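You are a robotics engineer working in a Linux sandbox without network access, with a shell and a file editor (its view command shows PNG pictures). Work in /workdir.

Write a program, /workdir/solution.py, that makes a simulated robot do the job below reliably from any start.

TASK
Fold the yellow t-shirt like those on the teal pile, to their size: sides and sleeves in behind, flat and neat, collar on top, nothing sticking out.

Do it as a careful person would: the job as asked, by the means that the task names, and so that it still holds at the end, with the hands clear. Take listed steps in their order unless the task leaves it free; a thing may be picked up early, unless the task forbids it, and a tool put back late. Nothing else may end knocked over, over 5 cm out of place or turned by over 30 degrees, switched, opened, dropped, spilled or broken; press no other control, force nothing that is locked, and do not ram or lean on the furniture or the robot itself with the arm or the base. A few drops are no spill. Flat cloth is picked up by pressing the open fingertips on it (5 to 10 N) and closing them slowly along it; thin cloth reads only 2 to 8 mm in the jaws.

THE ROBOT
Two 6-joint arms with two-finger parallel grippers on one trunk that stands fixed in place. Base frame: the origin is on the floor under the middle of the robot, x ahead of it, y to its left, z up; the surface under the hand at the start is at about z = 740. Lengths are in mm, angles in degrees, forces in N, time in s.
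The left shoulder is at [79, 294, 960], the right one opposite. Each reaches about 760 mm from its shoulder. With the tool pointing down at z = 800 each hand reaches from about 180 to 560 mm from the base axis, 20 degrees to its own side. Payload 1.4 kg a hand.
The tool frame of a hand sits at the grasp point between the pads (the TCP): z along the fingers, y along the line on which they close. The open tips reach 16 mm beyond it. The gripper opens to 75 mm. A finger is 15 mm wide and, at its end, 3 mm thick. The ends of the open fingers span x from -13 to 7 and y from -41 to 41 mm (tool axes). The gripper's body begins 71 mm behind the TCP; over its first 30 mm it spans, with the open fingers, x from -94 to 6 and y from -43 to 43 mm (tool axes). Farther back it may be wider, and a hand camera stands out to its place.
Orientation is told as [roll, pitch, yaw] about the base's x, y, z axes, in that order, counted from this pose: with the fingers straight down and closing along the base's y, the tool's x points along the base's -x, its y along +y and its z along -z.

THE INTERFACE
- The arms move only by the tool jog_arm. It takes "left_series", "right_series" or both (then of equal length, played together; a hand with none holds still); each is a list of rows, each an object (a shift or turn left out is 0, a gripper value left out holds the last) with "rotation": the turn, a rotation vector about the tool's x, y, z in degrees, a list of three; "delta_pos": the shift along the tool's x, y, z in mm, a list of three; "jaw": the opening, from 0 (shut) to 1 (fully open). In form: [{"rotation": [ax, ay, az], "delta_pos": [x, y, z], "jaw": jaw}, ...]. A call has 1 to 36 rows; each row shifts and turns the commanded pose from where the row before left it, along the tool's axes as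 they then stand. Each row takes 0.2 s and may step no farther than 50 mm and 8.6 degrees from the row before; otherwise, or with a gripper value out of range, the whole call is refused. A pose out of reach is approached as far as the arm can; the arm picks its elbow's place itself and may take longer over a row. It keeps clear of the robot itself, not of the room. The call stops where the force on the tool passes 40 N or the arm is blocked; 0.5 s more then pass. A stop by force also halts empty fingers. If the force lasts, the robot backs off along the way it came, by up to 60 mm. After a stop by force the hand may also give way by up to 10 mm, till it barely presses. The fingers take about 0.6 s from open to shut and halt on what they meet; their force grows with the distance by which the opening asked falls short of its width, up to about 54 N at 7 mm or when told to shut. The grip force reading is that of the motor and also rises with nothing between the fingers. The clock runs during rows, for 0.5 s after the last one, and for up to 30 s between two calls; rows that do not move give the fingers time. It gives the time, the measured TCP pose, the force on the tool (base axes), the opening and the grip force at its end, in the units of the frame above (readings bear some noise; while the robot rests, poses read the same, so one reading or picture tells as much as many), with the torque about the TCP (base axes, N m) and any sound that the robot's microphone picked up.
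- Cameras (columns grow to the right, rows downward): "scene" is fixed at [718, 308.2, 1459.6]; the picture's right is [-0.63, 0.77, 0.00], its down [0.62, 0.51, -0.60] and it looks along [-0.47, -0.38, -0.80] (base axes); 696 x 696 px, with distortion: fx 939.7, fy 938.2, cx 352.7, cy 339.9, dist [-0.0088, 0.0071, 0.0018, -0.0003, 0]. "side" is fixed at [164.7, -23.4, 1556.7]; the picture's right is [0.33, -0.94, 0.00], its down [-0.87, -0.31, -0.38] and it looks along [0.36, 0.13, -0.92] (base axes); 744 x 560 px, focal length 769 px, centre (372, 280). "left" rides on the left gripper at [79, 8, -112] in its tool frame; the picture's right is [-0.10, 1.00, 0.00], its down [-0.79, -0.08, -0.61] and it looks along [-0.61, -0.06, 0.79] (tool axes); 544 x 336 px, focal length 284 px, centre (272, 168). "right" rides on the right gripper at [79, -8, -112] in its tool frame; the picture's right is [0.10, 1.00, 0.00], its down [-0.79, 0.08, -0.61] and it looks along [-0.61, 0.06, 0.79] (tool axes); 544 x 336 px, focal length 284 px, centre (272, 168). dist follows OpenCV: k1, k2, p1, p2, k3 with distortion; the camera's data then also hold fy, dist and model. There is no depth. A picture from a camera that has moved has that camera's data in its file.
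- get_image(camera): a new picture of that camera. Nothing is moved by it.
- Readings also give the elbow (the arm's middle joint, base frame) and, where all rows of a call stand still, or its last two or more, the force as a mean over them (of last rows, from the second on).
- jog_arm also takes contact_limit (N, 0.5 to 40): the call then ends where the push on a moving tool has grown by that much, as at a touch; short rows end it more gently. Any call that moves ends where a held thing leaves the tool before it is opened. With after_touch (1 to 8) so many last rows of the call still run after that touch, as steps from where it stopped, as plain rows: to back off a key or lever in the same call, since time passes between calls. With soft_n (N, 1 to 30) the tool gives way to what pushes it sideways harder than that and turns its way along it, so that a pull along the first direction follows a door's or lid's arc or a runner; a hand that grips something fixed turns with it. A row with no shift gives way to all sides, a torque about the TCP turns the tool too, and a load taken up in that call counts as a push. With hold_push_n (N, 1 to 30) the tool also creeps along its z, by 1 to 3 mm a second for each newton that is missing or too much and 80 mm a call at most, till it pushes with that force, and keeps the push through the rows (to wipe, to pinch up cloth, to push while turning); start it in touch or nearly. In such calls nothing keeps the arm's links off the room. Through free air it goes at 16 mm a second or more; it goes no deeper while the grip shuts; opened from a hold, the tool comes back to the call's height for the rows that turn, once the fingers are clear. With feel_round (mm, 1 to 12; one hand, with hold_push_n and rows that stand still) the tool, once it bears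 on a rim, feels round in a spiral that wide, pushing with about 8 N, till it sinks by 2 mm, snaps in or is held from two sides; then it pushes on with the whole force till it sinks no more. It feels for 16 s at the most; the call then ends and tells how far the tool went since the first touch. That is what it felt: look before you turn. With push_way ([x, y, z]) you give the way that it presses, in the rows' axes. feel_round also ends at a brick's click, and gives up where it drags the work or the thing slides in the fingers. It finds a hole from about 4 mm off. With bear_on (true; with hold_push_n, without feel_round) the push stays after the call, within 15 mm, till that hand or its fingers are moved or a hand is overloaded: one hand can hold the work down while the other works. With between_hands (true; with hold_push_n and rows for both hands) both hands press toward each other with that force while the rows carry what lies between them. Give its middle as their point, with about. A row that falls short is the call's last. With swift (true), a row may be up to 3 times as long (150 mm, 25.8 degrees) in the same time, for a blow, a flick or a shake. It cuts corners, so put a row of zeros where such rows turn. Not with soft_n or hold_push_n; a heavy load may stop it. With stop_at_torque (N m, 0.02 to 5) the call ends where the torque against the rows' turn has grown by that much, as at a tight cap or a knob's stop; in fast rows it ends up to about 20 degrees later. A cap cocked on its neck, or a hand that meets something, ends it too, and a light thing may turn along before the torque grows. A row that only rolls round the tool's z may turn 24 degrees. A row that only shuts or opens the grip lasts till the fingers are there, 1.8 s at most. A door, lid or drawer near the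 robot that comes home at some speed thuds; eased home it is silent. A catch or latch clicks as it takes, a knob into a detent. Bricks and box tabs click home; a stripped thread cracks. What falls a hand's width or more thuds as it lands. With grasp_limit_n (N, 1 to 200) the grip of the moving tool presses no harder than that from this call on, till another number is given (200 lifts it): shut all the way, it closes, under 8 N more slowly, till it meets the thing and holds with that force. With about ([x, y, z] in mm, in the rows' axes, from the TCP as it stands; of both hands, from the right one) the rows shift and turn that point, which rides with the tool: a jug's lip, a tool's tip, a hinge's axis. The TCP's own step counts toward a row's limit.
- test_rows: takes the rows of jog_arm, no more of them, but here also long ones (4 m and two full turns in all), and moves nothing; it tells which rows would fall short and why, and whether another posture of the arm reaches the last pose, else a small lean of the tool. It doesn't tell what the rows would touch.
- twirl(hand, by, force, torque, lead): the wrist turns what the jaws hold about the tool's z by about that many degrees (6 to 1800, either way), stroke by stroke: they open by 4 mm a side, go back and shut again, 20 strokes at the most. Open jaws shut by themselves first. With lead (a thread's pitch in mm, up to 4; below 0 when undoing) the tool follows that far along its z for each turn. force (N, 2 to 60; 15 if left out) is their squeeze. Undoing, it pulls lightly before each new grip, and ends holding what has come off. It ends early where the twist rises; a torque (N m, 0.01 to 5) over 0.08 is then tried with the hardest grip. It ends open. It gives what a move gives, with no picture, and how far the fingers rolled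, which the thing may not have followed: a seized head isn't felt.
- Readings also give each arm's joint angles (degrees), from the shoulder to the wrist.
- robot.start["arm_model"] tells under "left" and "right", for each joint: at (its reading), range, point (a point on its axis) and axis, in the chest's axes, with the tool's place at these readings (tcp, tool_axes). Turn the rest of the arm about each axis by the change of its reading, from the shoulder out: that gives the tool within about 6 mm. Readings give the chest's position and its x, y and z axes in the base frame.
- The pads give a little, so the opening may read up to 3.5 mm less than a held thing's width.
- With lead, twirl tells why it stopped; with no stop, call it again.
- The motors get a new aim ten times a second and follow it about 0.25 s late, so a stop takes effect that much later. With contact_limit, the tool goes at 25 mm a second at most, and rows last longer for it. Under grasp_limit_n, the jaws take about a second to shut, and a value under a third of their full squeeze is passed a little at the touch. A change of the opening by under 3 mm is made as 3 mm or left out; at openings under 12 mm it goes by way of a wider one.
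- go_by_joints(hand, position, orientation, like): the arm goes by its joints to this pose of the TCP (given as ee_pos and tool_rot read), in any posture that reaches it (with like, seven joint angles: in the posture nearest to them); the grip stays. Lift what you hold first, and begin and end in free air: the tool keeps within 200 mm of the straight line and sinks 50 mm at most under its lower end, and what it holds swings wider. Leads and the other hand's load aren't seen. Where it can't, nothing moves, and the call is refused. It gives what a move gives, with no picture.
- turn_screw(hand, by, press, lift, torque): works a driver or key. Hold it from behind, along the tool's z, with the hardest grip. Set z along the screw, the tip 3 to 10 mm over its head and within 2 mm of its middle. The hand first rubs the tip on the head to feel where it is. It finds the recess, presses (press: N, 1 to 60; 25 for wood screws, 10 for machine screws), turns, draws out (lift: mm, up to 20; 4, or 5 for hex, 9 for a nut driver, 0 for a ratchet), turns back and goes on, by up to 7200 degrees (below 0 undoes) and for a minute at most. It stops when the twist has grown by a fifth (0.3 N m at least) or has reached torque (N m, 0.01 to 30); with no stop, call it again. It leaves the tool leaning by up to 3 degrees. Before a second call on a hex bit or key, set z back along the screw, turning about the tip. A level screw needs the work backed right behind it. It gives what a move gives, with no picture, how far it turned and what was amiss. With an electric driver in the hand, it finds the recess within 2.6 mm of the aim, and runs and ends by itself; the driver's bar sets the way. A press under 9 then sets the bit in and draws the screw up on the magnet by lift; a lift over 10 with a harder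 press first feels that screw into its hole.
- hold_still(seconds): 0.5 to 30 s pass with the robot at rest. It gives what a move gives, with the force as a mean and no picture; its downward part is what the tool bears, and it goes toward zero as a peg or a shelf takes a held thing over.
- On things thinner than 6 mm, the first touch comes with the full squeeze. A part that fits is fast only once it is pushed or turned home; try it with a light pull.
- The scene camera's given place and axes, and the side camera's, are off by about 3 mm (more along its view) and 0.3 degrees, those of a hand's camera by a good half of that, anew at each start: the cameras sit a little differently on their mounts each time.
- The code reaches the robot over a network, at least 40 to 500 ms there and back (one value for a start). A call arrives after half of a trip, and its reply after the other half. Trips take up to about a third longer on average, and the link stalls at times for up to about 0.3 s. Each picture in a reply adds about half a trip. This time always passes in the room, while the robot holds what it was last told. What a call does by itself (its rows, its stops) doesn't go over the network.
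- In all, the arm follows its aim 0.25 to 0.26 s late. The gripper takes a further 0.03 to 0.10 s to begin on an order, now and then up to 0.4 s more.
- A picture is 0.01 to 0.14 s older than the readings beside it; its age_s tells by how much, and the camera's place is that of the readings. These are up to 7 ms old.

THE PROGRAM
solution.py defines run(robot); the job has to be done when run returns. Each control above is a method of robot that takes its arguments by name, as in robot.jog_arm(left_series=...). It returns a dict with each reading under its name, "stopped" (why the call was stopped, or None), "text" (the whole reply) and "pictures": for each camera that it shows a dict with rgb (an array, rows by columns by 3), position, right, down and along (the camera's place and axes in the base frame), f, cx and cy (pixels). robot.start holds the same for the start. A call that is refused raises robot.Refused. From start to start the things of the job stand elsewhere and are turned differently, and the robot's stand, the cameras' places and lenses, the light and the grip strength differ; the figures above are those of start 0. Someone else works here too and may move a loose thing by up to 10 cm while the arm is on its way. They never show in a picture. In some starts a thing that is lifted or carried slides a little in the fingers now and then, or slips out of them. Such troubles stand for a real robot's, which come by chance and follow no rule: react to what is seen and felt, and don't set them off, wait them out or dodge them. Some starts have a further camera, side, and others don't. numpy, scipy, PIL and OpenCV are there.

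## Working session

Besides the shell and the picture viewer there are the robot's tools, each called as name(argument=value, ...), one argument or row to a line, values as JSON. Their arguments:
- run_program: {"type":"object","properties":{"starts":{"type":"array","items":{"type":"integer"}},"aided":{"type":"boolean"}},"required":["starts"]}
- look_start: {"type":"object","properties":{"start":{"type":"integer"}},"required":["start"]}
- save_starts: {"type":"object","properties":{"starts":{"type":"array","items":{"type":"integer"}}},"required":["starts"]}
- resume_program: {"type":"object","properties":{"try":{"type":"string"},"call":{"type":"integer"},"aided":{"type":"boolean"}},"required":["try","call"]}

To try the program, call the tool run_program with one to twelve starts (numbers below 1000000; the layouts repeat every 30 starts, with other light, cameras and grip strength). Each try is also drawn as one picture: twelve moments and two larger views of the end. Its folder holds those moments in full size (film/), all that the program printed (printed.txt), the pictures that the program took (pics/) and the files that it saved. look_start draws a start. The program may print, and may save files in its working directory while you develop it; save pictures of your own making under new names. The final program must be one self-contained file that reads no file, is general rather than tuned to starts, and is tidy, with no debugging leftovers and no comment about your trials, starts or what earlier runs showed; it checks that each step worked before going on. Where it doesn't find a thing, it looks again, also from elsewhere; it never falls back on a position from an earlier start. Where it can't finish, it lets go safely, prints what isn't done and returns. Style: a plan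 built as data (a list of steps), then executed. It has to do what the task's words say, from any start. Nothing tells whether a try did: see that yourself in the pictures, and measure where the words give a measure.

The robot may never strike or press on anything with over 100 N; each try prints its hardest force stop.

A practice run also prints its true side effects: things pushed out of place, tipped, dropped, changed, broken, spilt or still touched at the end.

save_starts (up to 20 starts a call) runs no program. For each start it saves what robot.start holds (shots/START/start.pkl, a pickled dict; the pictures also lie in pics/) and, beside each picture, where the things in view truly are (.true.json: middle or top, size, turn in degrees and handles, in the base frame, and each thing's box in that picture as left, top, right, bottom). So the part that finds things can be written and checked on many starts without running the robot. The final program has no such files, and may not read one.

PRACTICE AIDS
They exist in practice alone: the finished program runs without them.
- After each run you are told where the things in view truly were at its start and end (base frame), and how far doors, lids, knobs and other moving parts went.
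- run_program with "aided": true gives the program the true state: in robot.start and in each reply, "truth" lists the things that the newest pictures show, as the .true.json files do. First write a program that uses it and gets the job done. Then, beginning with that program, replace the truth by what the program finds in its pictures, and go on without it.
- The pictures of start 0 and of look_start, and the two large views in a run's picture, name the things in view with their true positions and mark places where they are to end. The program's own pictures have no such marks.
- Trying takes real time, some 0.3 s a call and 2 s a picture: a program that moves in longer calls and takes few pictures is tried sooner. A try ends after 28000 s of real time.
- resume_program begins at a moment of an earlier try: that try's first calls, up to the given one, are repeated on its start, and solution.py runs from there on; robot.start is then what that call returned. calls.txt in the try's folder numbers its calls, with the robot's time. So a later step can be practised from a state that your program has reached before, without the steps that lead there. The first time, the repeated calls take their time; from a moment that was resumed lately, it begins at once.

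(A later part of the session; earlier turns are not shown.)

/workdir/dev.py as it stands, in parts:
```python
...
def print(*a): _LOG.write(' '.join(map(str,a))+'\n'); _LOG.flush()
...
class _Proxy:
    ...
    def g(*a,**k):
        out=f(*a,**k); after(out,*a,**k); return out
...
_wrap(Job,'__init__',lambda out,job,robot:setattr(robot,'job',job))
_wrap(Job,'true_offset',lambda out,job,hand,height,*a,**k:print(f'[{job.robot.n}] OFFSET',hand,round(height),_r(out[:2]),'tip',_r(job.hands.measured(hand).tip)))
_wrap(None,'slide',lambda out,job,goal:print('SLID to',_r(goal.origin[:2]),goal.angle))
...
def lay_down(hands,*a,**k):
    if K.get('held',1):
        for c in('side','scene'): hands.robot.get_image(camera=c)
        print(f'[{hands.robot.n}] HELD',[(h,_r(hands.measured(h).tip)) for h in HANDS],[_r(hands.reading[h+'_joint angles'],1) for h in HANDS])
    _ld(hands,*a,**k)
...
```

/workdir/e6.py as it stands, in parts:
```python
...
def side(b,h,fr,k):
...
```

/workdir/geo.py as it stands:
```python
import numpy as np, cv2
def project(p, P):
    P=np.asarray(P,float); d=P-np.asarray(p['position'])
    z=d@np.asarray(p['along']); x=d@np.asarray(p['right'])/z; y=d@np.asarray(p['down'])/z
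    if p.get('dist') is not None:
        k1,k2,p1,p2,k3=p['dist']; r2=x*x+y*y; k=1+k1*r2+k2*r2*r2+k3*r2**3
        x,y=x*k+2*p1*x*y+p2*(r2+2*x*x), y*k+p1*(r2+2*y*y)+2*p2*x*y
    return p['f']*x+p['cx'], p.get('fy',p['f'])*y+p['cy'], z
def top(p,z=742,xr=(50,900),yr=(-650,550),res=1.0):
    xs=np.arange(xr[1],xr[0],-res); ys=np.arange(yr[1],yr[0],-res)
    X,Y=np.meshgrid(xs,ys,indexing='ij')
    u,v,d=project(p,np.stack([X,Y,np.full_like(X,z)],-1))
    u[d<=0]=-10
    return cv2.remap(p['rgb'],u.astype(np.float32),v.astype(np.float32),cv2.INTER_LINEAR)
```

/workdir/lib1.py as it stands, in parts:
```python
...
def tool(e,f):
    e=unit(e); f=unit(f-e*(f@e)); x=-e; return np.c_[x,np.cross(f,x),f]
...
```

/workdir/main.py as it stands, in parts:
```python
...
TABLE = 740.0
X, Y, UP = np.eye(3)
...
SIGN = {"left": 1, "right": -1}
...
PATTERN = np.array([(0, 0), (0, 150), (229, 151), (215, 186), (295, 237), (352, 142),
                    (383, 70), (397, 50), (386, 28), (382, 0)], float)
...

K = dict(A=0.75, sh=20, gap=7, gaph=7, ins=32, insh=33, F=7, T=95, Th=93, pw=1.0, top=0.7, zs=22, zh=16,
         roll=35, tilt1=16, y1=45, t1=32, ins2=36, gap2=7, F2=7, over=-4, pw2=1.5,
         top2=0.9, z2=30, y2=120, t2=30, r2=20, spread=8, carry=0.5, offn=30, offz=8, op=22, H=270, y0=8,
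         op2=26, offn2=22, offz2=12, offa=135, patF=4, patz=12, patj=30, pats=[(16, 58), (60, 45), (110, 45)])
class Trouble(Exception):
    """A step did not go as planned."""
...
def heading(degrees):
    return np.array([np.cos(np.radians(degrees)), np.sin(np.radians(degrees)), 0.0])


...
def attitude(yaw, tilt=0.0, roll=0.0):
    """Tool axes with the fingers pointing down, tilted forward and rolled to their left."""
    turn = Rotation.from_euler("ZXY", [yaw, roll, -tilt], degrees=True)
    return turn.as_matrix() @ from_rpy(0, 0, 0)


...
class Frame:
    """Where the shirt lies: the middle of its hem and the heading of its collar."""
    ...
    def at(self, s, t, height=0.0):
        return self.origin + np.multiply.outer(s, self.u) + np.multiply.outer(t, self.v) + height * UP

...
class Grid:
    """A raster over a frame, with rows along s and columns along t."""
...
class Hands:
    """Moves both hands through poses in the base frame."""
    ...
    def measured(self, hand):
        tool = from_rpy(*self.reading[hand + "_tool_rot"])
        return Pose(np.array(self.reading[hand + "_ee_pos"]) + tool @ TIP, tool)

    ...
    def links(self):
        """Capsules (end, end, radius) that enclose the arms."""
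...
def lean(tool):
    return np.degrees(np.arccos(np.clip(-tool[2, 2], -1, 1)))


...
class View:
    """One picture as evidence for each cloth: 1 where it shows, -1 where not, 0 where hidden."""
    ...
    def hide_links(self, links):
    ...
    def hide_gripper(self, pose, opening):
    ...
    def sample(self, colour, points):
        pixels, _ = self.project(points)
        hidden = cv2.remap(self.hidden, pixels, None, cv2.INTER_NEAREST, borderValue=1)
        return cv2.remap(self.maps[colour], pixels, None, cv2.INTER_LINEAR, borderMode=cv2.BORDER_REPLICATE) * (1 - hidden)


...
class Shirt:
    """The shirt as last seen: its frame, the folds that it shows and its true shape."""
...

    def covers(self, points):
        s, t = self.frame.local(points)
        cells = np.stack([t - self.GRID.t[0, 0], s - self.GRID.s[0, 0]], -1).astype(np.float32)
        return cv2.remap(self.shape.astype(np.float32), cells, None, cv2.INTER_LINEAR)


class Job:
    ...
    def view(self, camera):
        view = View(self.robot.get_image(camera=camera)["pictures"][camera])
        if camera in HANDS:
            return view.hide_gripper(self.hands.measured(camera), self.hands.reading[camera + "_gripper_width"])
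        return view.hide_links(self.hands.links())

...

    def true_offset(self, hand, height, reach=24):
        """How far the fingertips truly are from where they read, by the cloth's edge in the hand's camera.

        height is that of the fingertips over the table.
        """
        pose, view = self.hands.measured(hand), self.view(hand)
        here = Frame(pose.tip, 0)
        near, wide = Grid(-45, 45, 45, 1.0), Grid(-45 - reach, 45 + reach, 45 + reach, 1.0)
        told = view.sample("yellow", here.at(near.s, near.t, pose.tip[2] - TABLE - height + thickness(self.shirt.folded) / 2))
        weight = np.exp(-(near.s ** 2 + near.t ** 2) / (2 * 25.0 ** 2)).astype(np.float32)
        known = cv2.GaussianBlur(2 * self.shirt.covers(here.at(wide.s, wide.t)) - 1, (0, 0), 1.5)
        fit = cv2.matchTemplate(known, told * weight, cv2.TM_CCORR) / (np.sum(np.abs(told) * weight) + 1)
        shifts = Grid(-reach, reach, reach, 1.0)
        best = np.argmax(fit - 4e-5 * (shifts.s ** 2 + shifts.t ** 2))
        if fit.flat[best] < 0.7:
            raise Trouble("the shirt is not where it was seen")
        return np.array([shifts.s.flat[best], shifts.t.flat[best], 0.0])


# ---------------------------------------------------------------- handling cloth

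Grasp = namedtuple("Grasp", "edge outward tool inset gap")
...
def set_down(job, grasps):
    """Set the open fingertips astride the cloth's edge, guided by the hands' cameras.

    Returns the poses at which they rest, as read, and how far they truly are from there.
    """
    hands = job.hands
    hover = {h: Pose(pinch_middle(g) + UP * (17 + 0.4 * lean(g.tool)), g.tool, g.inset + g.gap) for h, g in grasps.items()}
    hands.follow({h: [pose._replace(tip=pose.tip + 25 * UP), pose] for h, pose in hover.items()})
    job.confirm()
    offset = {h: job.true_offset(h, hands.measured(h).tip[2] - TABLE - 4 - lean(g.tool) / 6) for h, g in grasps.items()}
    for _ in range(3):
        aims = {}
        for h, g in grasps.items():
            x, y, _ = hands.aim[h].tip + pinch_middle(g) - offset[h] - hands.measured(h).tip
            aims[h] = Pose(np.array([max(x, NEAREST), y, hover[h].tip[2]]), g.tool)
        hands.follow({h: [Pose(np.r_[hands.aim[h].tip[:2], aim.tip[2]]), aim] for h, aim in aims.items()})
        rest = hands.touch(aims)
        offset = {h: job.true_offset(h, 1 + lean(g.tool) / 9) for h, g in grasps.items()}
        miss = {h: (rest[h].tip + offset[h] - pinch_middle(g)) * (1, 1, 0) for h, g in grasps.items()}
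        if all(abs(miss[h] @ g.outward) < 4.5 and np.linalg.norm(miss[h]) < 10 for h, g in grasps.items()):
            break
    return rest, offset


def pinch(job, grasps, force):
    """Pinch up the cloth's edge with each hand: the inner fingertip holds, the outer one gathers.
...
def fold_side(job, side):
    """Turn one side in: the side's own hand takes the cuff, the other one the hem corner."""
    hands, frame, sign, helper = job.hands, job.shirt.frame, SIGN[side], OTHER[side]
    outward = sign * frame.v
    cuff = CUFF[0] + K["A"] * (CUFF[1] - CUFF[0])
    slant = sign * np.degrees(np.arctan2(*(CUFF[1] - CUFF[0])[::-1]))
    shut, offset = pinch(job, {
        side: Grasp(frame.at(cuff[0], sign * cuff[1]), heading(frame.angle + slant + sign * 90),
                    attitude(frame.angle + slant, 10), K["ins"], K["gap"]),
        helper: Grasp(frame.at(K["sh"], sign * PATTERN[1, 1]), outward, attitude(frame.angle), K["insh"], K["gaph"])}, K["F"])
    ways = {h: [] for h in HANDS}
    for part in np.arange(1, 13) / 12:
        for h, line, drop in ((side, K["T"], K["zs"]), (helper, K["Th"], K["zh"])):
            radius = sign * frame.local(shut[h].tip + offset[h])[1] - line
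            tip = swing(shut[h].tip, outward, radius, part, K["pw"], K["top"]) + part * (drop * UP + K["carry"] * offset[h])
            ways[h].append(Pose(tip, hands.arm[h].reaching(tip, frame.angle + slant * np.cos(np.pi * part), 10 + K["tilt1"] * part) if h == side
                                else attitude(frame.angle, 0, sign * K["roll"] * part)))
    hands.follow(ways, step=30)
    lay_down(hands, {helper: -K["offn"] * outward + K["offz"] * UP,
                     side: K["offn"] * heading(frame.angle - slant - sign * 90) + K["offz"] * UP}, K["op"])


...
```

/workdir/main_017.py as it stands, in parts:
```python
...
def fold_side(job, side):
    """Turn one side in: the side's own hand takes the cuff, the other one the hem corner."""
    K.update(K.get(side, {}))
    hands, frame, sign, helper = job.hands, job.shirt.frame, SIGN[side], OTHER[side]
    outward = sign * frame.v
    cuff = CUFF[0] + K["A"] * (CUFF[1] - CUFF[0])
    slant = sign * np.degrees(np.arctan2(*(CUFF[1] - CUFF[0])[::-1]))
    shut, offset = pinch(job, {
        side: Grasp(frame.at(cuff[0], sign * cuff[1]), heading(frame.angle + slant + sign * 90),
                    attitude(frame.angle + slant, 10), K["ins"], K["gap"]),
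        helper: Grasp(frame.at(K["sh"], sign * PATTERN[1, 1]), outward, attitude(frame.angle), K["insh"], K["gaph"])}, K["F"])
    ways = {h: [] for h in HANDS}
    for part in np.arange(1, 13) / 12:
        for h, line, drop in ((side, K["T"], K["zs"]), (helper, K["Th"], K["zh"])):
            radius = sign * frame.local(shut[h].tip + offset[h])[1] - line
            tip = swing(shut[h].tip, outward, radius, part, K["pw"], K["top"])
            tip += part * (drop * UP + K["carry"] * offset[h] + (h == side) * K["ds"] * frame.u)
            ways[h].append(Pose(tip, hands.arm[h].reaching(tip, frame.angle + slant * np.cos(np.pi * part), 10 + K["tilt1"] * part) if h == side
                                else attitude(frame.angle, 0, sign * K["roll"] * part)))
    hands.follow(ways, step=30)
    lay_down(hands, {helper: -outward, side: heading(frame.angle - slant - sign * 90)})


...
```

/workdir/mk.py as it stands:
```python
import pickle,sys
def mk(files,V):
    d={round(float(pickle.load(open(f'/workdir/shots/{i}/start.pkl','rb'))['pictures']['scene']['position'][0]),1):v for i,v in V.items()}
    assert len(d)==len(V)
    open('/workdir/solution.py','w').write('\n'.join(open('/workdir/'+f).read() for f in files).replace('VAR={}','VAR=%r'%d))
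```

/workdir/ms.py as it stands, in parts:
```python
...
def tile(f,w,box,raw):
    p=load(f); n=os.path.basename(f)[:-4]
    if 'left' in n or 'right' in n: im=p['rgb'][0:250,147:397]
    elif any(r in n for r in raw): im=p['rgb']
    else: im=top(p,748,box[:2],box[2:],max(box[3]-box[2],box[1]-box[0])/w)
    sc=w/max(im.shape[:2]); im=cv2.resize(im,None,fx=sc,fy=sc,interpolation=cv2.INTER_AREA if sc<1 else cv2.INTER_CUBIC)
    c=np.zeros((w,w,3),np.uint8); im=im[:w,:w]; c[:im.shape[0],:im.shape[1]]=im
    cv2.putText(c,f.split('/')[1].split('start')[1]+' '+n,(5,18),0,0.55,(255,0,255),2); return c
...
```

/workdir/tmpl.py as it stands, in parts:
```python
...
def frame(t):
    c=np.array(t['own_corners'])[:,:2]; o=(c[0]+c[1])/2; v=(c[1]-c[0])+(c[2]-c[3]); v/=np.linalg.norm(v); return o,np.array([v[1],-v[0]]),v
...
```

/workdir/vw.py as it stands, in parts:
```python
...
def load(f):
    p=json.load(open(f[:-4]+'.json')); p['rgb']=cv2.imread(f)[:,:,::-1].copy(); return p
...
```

View /workdir/view/z.png

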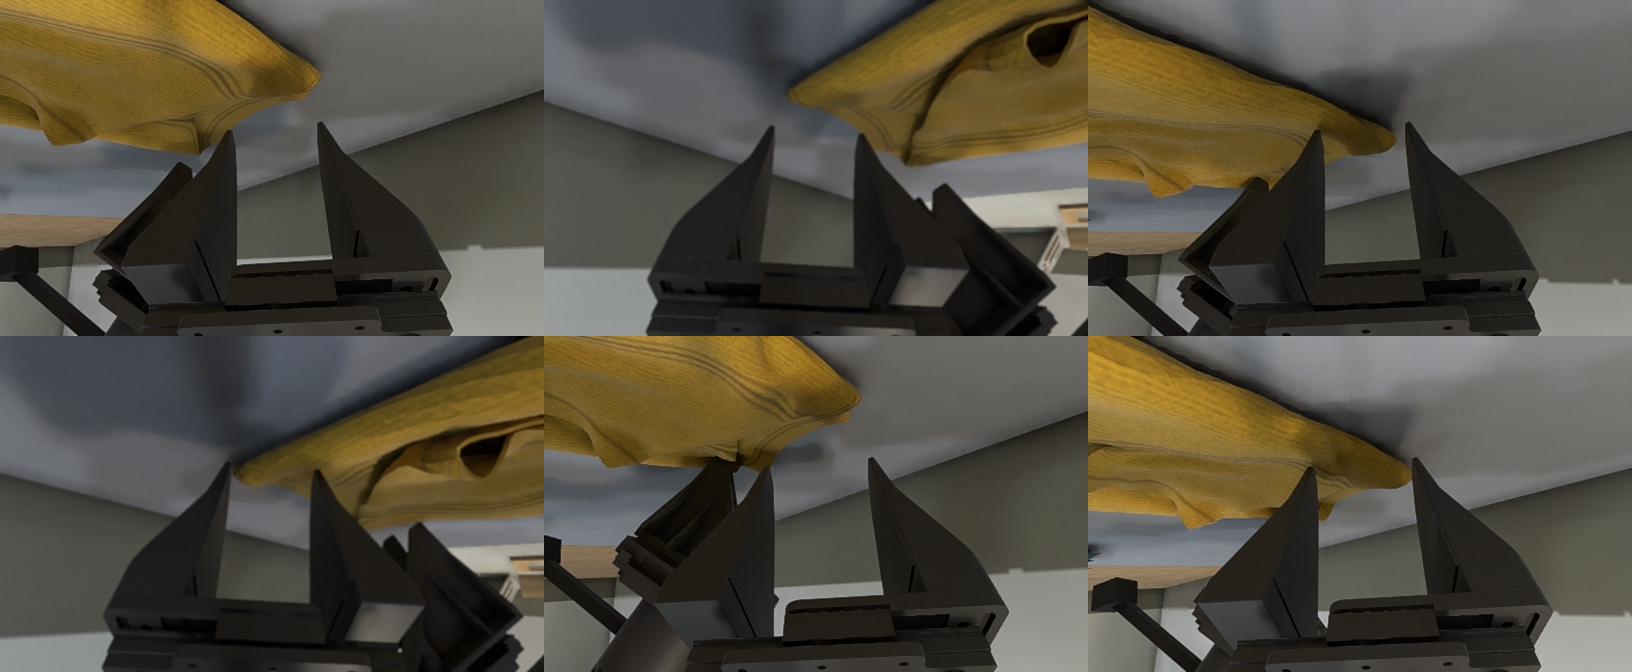

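```bash
cd /workdir && cat > held2.py <<'E'
import sys,glob,re,os,numpy as np,cv2
from ms import tile
T=[]
for st in sys.argv[2:]:
    r=f'runs/{sys.argv[1]}_start{st}'
    sides=[f for f in sorted(glob.glob(r+'/pics/*side.png'))][1:]; L=[l for l in open(r+'/log.txt')]; k=-1; held=[]
    for i,l in enumerate(L):
        if 'TRUTH' in l:
            k+=1
            if i+1<len(L) and 'HELD' in L[i+1]: held.append(k)
    k=held[-1]
    for f in (sides[k-2],sides[k],sides[k+1]):
        t=tile(f,300,(220,520,-150,150),()); t[::50,::3]=255; t[::3,::50]=255; T.append(t)
while len(T)%6: T.append(T[0]*0)
cv2.imwrite('view/z.png',np.vstack([np.hstack(T[i:i+6]) for i in range(0,len(T),6)])[:,:,::-1])
E
python3 held2.py 020 18 11 4 14 8 21; for s in 18 11 4; do grep -E "fold_collar|OFFSET" runs/020_start$s/log.txt | tail -4 | cut -c1-150; done
```

```text
[91] OFFSET right 5 [19.0, 24.0] tip [609.0, -79.0, 753.0]
[94] OFFSET right 5 [19.0, 24.0] tip [604.0, -88.0, 753.0]
[97 606s t=128.0] fold_collar:576 l cmd=[300.0, 72.0, 781.0] tip=[304.8, 74.3, 783.9] rot=[23.0, -28.0, -132.0] F=[0.0, -1.0, 3.0] w=3.3 g=31.6
[97 606s t=128.0] fold_collar:576 r cmd=[290.0, -65.0, 772.0] tip=[293.5, -65.4, 773.1] rot=[-23.0, -28.0, 130.0] F=[2.0, -0.0, 1.0] w=2.6 g=17.6
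[79] OFFSET right 5 [22.0, 24.0] tip [598.0, -73.0, 752.0]
[82] OFFSET right 5 [20.0, 24.0] tip [605.0, -74.0, 751.0]
[85 545s t=121.0] fold_collar:576 l cmd=[279.0, 76.0, 785.0] tip=[280.4, 76.3, 789.8] rot=[23.0, -28.0, -128.0] F=[2.0, -2.0, -0.0] w=3.0 g=10.4
[85 545s t=121.0] fold_collar:576 r cmd=[309.0, -73.0, 772.0] tip=[310.1, -73.0, 774.1] rot=[-23.0, -28.0, 133.0] F=[0.0, -1.0, 2.0] w=1.6 g=54.6
[78] OFFSET right 25 [24.0, 10.0] tip [631.0, -44.0, 775.0]
[81] OFFSET right 5 [24.0, 12.0] tip [607.0, -55.0, 751.0]
[84 532s t=124.2] fold_collar:576 l cmd=[332.0, 77.0, 778.0] tip=[331.5, 75.7, 780.3] rot=[23.0, -28.0, -130.0] F=[-1.0, 0.0, 2.0] w=3.4 g=43.1
[84 532s t=124.2] fold_collar:576 r cmd=[289.0, -51.0, 773.0] tip=[291.3, -48.4, 778.0] rot=[-24.0, -28.0, 132.0] F=[2.0, 0.0, 0.0] w=2.5 g=14.1
```

View /workdir/view/z.png

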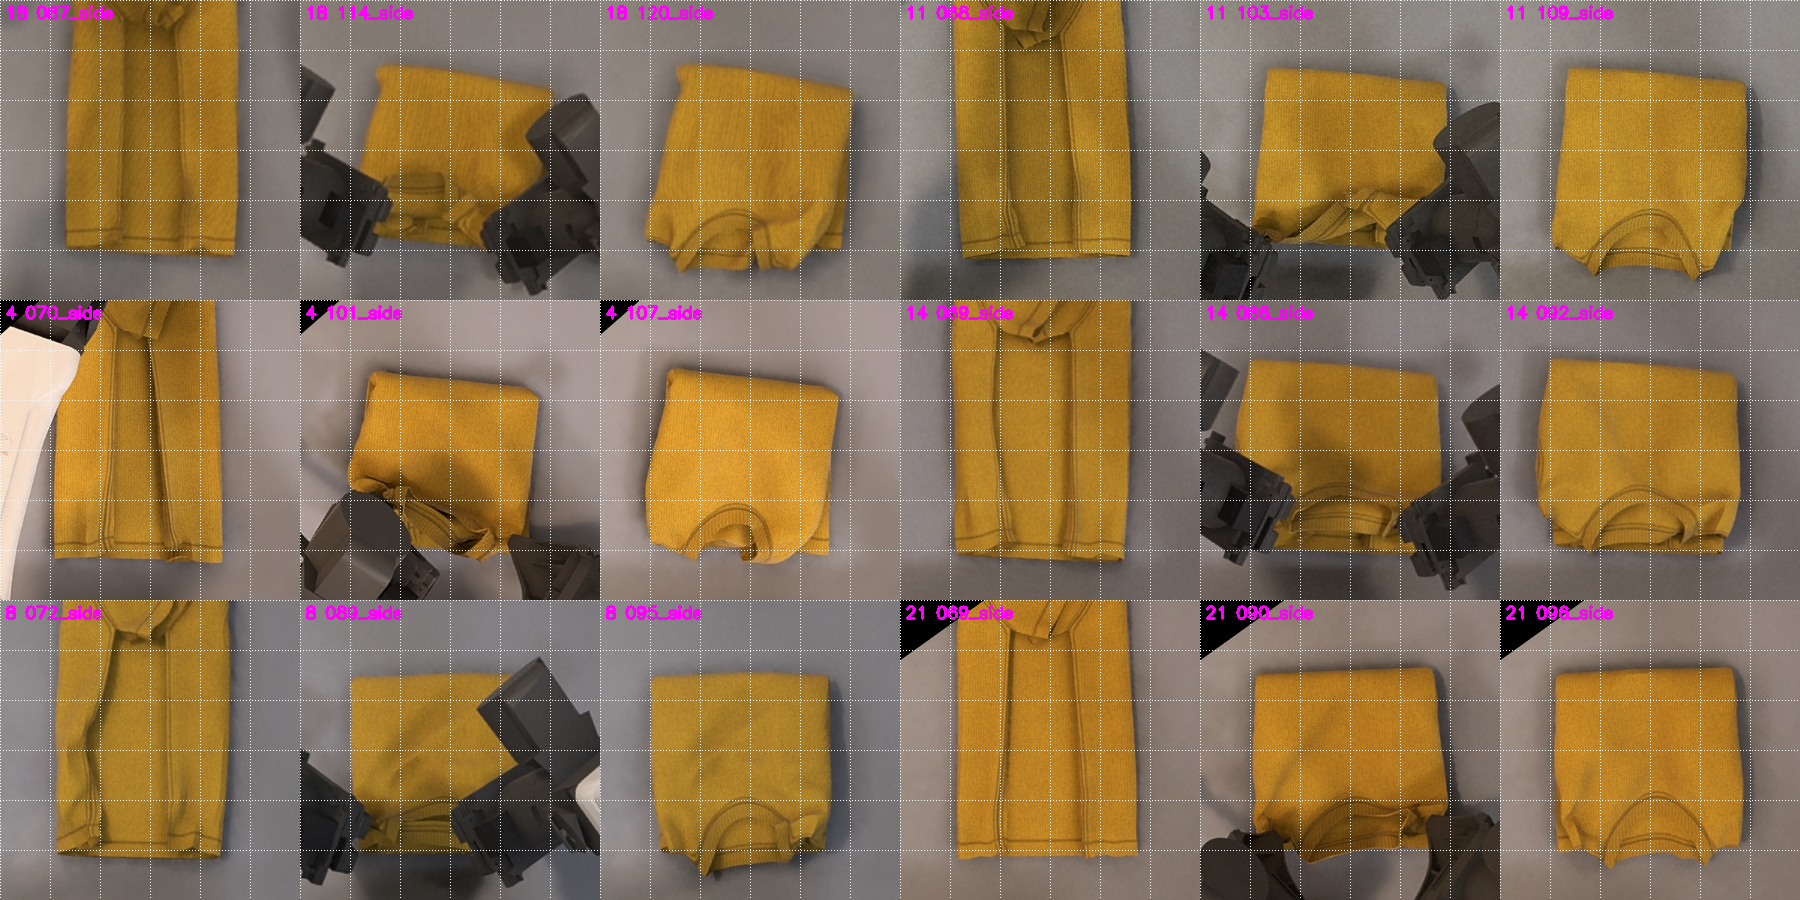

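```bash
cd /workdir && cat > an2.py <<'E'
import sys,glob,re,json,numpy as np
rows=[]
for r in sorted(sum([glob.glob('runs/'+a+'*') for a in sys.argv[1:]],[])):
    last={}
    for l in open(r+'/log.txt'):
        m=re.search(r'(touch|pinch):\d+ (\w) cmd=(\[.*?\]) tip=(\[.*?\]) rot=(\[.*?\]) F=(\[.*?\])',l)
        if m:
            h=m[2]; cmd,tip,rot,F=(json.loads(m[i]) for i in(3,4,5,6))
            if m[1]=='touch': last[h]=dict(z=tip[2],rot=rot,x=tip[0])
            elif cmd[2]<730 and h in last and 'off' in last[h]:
                d=last.pop(h); a=np.radians(d['rot'][2]); o=d['off']
                rows.append((-d['rot'][1],d['z'],tip[2],o@[np.cos(a),np.sin(a)],o@[-np.sin(a),np.cos(a)]*(1 if h=='l' else -1),F[2],r[5:]+h))
        m=re.search(r'OFFSET (\w)\w+ \d+ (\[.*?\])',l)
        if m and m[1] in last: last[m[1]]['off']=np.array(json.loads(m[2]))
for lo,hi in((-5,5),(5,20),(20,50)):
    A=np.array([x[:6] for x in rows if lo<x[0]<=hi]); print('tilt',lo,hi,len(A),'mean',A.mean(0).round(1),'sd',A.std(0).round(1))
    for name,x in(('drop',A[:,1]-A[:,2]),('zp',A[:,2])):
        k=np.polyfit(x,A[:,3],1); print('  depth vs',name,k.round(2),'res',np.std(A[:,3]-np.polyval(k,x)).round(1))
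print(sorted((round(x[1]-x[2]),round(x[3]),round(x[4])) for x in rows if x[0]>20))
E
python3 an2.py 017 019 020
```

```text
tilt -5 5 75 mean [  0.  746.6 745.2   4.4   7.6   8.3] sd [0.  1.5 1.8 5.  8.1 1.4]
  depth vs drop [-2.94  8.34] res 4.6
  depth vs zp [   1.03 -762.96] res 4.6
tilt 5 20 74 mean [ 10.  745.8 741.5   3.    1.3   7.9] sd [0.1 1.1 0.8 4.2 3.8 1.4]
  depth vs drop [ 1.96 -5.32] res 3.5
  depth vs zp [  -2.59 1920.62] res 3.7
tilt 20 50 79 mean [ 33.  752.7 746.3   7.1   1.4   7.7] sd [ 1.2  1.6  4.1 13.8  4.8  1. ]
  depth vs drop [  3.52 -15.56] res 6.5
  depth vs zp [  -2.91 2177.02] res 7.0
[(2, -19, 6), (2, -18, 1), (2, -14, 4), (3, -12, 5), (3, -11, -1), (3, -9, 5), (3, -7, 7), (3, -6, 3), (3, -4, 1), (3, -4, 3), (3, -2, -2), (3, -2, 3), (3, -1, 4), (3, 0, 1), (3, 10, 0), (4, -25, -5), (4, -13, 21), (4, -10, 5), (4, -5, 2), (4, -4, -2), (4, -4, 3), (4, -3, 1), (4, -3, 3), (4, -3, 14), (4, -1, 1), (4, -1, 1), (4, -1, 4), (4, -1, 4), (4, 3, 4), (4, 4, 9), (4, 5, 5), (4, 8, -1), (4, 8, 1), (4, 10, 7), (5, -8, -8), (5, 0, 3), (5, 4, 1), (5, 5, -1), (5, 13, 3), (6, -1, 5), (6, 4, -1), (6, 6, 4), (6, 9, -2), (6, 9, 3), (6, 9, 6), (6, 10, 4), (6, 11, -3), (6, 11, 3), (6, 13, -3), (6, 16, -2), (7, -11, -4), (7, 2, 6), (7, 8, 3), (7, 15, -6), (8, 9, -4), (8, 9, 9), (8, 11, -4), (8, 11, 4), (8, 12, -8), (9, 18, -6), (9, 18, -4), (10, 17, 2), (10, 18, 2), (10, 20, 0), (11, 19, -2), (11, 25, 7), (11, 25, 9), (11, 26, 7), (11, 31, -1), (11, 33, 0), (12, 26, -7), (12, 26, -1), (12, 30, -1), (12, 30, 1), (13, 30, -4), (13, 33, -1), (13, 34, -1), (14, 27, -7), (16, 28, -6)]
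```

```bash
cd /workdir && cat > rp.py <<'E'
import sys,glob,re,json,pickle,numpy as np,cv2
import main as m
from vw import load
def cases(r):
    """yield (shirt, hand, view, pose, tag) for each hand picture used for an offset"""
    rec=pickle.load(open(r+'/rec.pkl','rb')); st=int(re.search(r'start(\d+)',r)[1])
    class R: start=pickle.load(open(f'shots/{st%30}/start.pkl','rb'))
    hands=m.Hands(R); P={c:[f for f in sorted(glob.glob(f'{r}/pics/*_{c}.png')) if '000_' not in f] for c in('side','scene','left','right')}
    if len(P['left'])!=sum('OFFSET left' in l for l in open(r+'/log.txt')): return
    k=dict(side=-1,left=-1,right=-1)
    for l in open(r+'/log.txt'):
        n=re.match(r'\[(\d+)',l)
        if not n: continue
        e=[x for x in rec if x[0]<=int(n[1])][-1]; hands.reading=e[2]
        if 'TRUTH' in l: k['side']+=1
        if 'LOOK' in l:
            f=P['side'][k['side']]; g=[x for x in P['scene'] if x[-13:]>f[-12:]][0] if 0 else min((x for x in P['scene'] if int(x.split('/')[-1][:3])>int(f.split('/')[-1][:3])),default=None)
            shirt=m.Shirt([m.View(load(x)).hide_links(hands.links()) for x in(f,g)]); shirt.points=None; first={}
        mm=re.search(r'OFFSET (\w+)',l)
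        if mm:
            h=mm[1]; k[h]+=1; pose=hands.measured(h); first[h]=first.get(h,-1)+1
            if first[h]<2:
                v=m.View(load(P[h][k[h]])).hide_gripper(pose,e[2][h+'_gripper_width']); del v.maps['teal']; del v.picture['rgb']; v.maps['yellow']=v.maps['yellow'].astype(np.float16)
                yield shirt,h,v,pose,(r[5:],first[h])
if __name__=='__main__':
    C=[c for r in sorted(glob.glob('runs/019*')+glob.glob('runs/020*')) for c in cases(r)]
    pickle.dump(C,open('/tmp/cases.pkl','wb')); print(len(C))
E
python3 rp.py; cat > rp2.py <<'E'
import pickle,numpy as np,cv2,main as m
from main import *
C=pickle.load(open('/tmp/cases.pkl','rb'))
for c in C: c[2].maps['yellow']=c[2].maps['yellow'].astype(np.float32)
def off(shirt,view,pose,plane,back,sig,prior,reach=28):
    fw=pose.tool@(-1,0,0)*(1,1,0); fw/=np.linalg.norm(fw)
    here=Frame(pose.tip,np.degrees(np.arctan2(fw[1],fw[0])))
    near,wide=Grid(-70,45,55,1.0),Grid(-70-reach,45+reach,55+reach,1.0)
    told=view.sample('yellow',here.at(near.s,near.t,plane))
    weight=np.exp(-((near.s+back)**2+near.t**2)/(2*sig**2)).astype(np.float32)
    known=cv2.GaussianBlur(2*shirt.covers(here.at(wide.s,wide.t))-1,(0,0),1.5)
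    fit=cv2.matchTemplate(known,told*weight,cv2.TM_CCORR)/(np.sum(np.abs(told)*weight)+1)
    sh=Grid(-reach,reach,reach,1.0); b=np.argmax(fit-4e-5*sh.t**2-prior*sh.s**2)
    return sh.s.flat[b],sh.t.flat[b],fit.flat[b]
def test(lo,hi,*a):
    R={}
    for shirt,h,v,pose,tag in C:
        if lo<lean(pose.tool)<=hi: 
            o=off(shirt,v,pose,*a); R.setdefault((tag[0],h,id(shirt)),{})[tag[1]]=(o[0],o[1]*SIGN[h],o[2])
    A=np.array([[r[0],r[1]] for r in R.values() if len(r)==2])
    print(lo,hi,a,len(A),'hover',A[:,0,:2].mean(0).round(1),A[:,0,:2].std(0).round(1),'touch',A[:,1,:2].mean(0).round(1),A[:,1,:2].std(0).round(1),'diff sd',(A[:,0]-A[:,1])[:,:2].std(0).round(1),'minfit',A[:,:,2].min().round(2))
if __name__=='__main__':
    for lo,hi in((-1,5),(5,20)): test(lo,hi,4,0,25,4e-5)
    for plane in(2,5,8):
        for back in(0,25): test(20,50,plane,back,25,4e-5)
    for p in(2e-4,6e-4): test(20,50,5,0,25,p); test(20,50,5,20,25,p)
E
python3 rp2.py
```

```text
244
-1 5 (4, 0, 25, 4e-05) 41 hover [2.8 6.9] [4.2 9.2] touch [2.3 7.2] [4.6 9.7] diff sd [1.  1.3] minfit 0.88
5 20 (4, 0, 25, 4e-05) 41 hover [0.1 0.8] [4.2 3.9] touch [1.2 1.2] [4.3 4.1] diff sd [0.9 1. ] minfit 0.94
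20 50 (2, 0, 25, 4e-05) 40 hover [-12.7   0.5] [9.8 4.2] touch [-13.8  -0.9] [10.8  6.1] diff sd [3.  3.4] minfit 0.79
20 50 (2, 25, 25, 4e-05) 40 hover [-10.8   1.8] [7.1 5.2] touch [-10.4   1.7] [9.6 6.3] diff sd [3.5 2.6] minfit 0.91
20 50 (5, 0, 25, 4e-05) 40 hover [-8.4  0.6] [10.5  3.7] touch [-9.2 -1.3] [12.2  5.4] diff sd [3.7 3.6] minfit 0.81
20 50 (5, 25, 25, 4e-05) 40 hover [-7.2  1.2] [7.6 4.6] touch [-6.8  0.1] [10.2  5.9] diff sd [3.5 2.4] minfit 0.9
20 50 (8, 0, 25, 4e-05) 40 hover [-3.8  0.8] [11.1  3.5] touch [-2.6 -0.2] [13.2  5.2] diff sd [3.2 2.7] minfit 0.78
20 50 (8, 25, 25, 4e-05) 40 hover [-3.7  0.7] [8.5 3.9] touch [-2.5 -0.8] [11.   5.6] diff sd [3.5 2.6] minfit 0.88
20 50 (5, 0, 25, 0.0002) 40 hover [-6.5  2. ] [8.1 4.7] touch [-7.9 -0.8] [9.  7.3] diff sd [3.2 4. ] minfit 0.79
20 50 (5, 20, 25, 0.0002) 40 hover [-4.9  3.3] [5.5 6.2] touch [-5.   1.5] [6.5 8.6] diff sd [3.  3.8] minfit 0.85
20 50 (5, 0, 25, 0.0006) 40 hover [-4.2  3.5] [5.4 6.2] touch [-5.1  0.9] [5.6 8.8] diff sd [2.4 4.3] minfit 0.55
20 50 (5, 20, 25, 0.0006) 40 hover [-2.4  5.4] [3.2 7.9] touch [-2.9  3.1] [ 3.2 10.9] diff sd [2.  4.3] minfit 0.77
```

```bash
cd /workdir && python3 - <<'E'
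s=open('main.py').read()
def rep(a,b,new):
    global s
    i=s.index(a); j=s.index(b,i) if b else len(s)
    s=s[:i]+new+s[j:]
rep("    def true_offset","# ---------------------------------------------------------------- handling",'''    def true_offset(self, hand):
        """How far the fingertips truly are from where they read, by the cloth's edge in the hand's camera.

        The more the hand leans, the more its camera grazes the table and the less it tells of distance.
        """
        pose, view = self.hands.measured(hand), self.view(hand)
        tilt = lean(pose.tool)
        here = Frame(pose.tip, np.degrees(np.arctan2(-pose.tool[1, 0], -pose.tool[0, 0])))
        near, wide, shifts = Grid(-70, 45, 55, 1.0), Grid(-100, 75, 85, 1.0), Grid(-30, 30, 30, 1.0)
        told = view.sample("yellow", here.at(near.s, near.t, 4 + tilt / 8))
        told *= np.exp(-((near.s + 0.7 * tilt) ** 2 + near.t ** 2) / (2 * 25.0 ** 2))
        known = cv2.GaussianBlur(2 * self.shirt.covers(here.at(wide.s, wide.t)) - 1, (0, 0), 1.5)
        fit = cv2.matchTemplate(known, told, cv2.TM_CCORR) / (np.abs(told).sum() + 1)
        best = np.argmax(fit - 4e-5 * (shifts.s ** 2 + shifts.t ** 2))
        if fit.flat[best] < 0.65:
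            raise Trouble("the shirt is not where it was seen")
        return shifts.s.flat[best] / (1 + (tilt / 24) ** 2) * here.u + shifts.t.flat[best] * here.v


''')
s=s.replace("job.true_offset(h, hands.measured(h).tip[2] - TABLE - 4 - lean(g.tool) / 6) for h, g in grasps.items()","job.true_offset(h) for h in grasps")
s=s.replace("job.true_offset(h, 1 + lean(g.tool) / 9) for h, g in grasps.items()","job.true_offset(h) for h in grasps")
s=s.replace('''    def covers(self, points):''','''    def rim(self, near, outward):
        """The cloth's edge, sought close to this point along this direction."""
        ray = near + np.arange(-20, 21.0)[:, None] * outward
        return ray[np.flatnonzero(self.covers(ray[None]) > 0.5).max(initial=0)]

    def covers(self, points):''')
s=s.replace('''    shut, offset = pinch(job, {
        side: Grasp(frame.at(cuff[0], sign * cuff[1]), heading(frame.angle + slant + sign * 90),
                    attitude(frame.angle + slant, 10), K["ins"], K["gap"]),
        helper: Grasp(frame.at(K["sh"], sign * PATTERN[1, 1]), outward, attitude(frame.angle), K["insh"], K["gaph"])}, K["F"])
''','''    along_sleeve = heading(frame.angle + slant + sign * 90)
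    shut, offset = pinch(job, {
        side: Grasp(job.shirt.rim(frame.at(cuff[0], sign * cuff[1]), along_sleeve), along_sleeve,
                    attitude(frame.angle + slant, 10), K["ins"], K["gap"]),
        helper: Grasp(job.shirt.rim(frame.at(K["sh"], sign * PATTERN[1, 1]), outward), outward, attitude(frame.angle), K["insh"], K["gaph"])}, K["F"])
''')
s=s.replace('''part * (drop * UP + K["carry"] * offset[h])''','''part * (drop * UP + K["carry"] * offset[h] + (h == side) * K["ds"] * frame.u)''')
s=s.replace("T=95, Th=93","T=100, Th=93, ds=8").replace("over=-4","over=0")
open('main.py','w').write(s)
d=open('dev.py').read()
d=d.replace("lambda out,job,hand,height,*a,**k:print(f'[{job.robot.n}] OFFSET',hand,round(height),","lambda out,job,hand,*a,**k:print(f'[{job.robot.n}] OFFSET',hand,0,").replace("K.get('held',1)","K.get('held')")
open('dev.py','w').write(d)
from mk import mk
A=dict(offn2=36,offz2=6); B=dict(offn2=36,offz2=6,z2=23,spread=3)
mk(['main.py','dev.py'],{17:A,18:B,11:{},4:A,13:B,15:{},39:A,20:B,23:{},25:A,27:B,28:{}})
E
```

```text
(no output)
```

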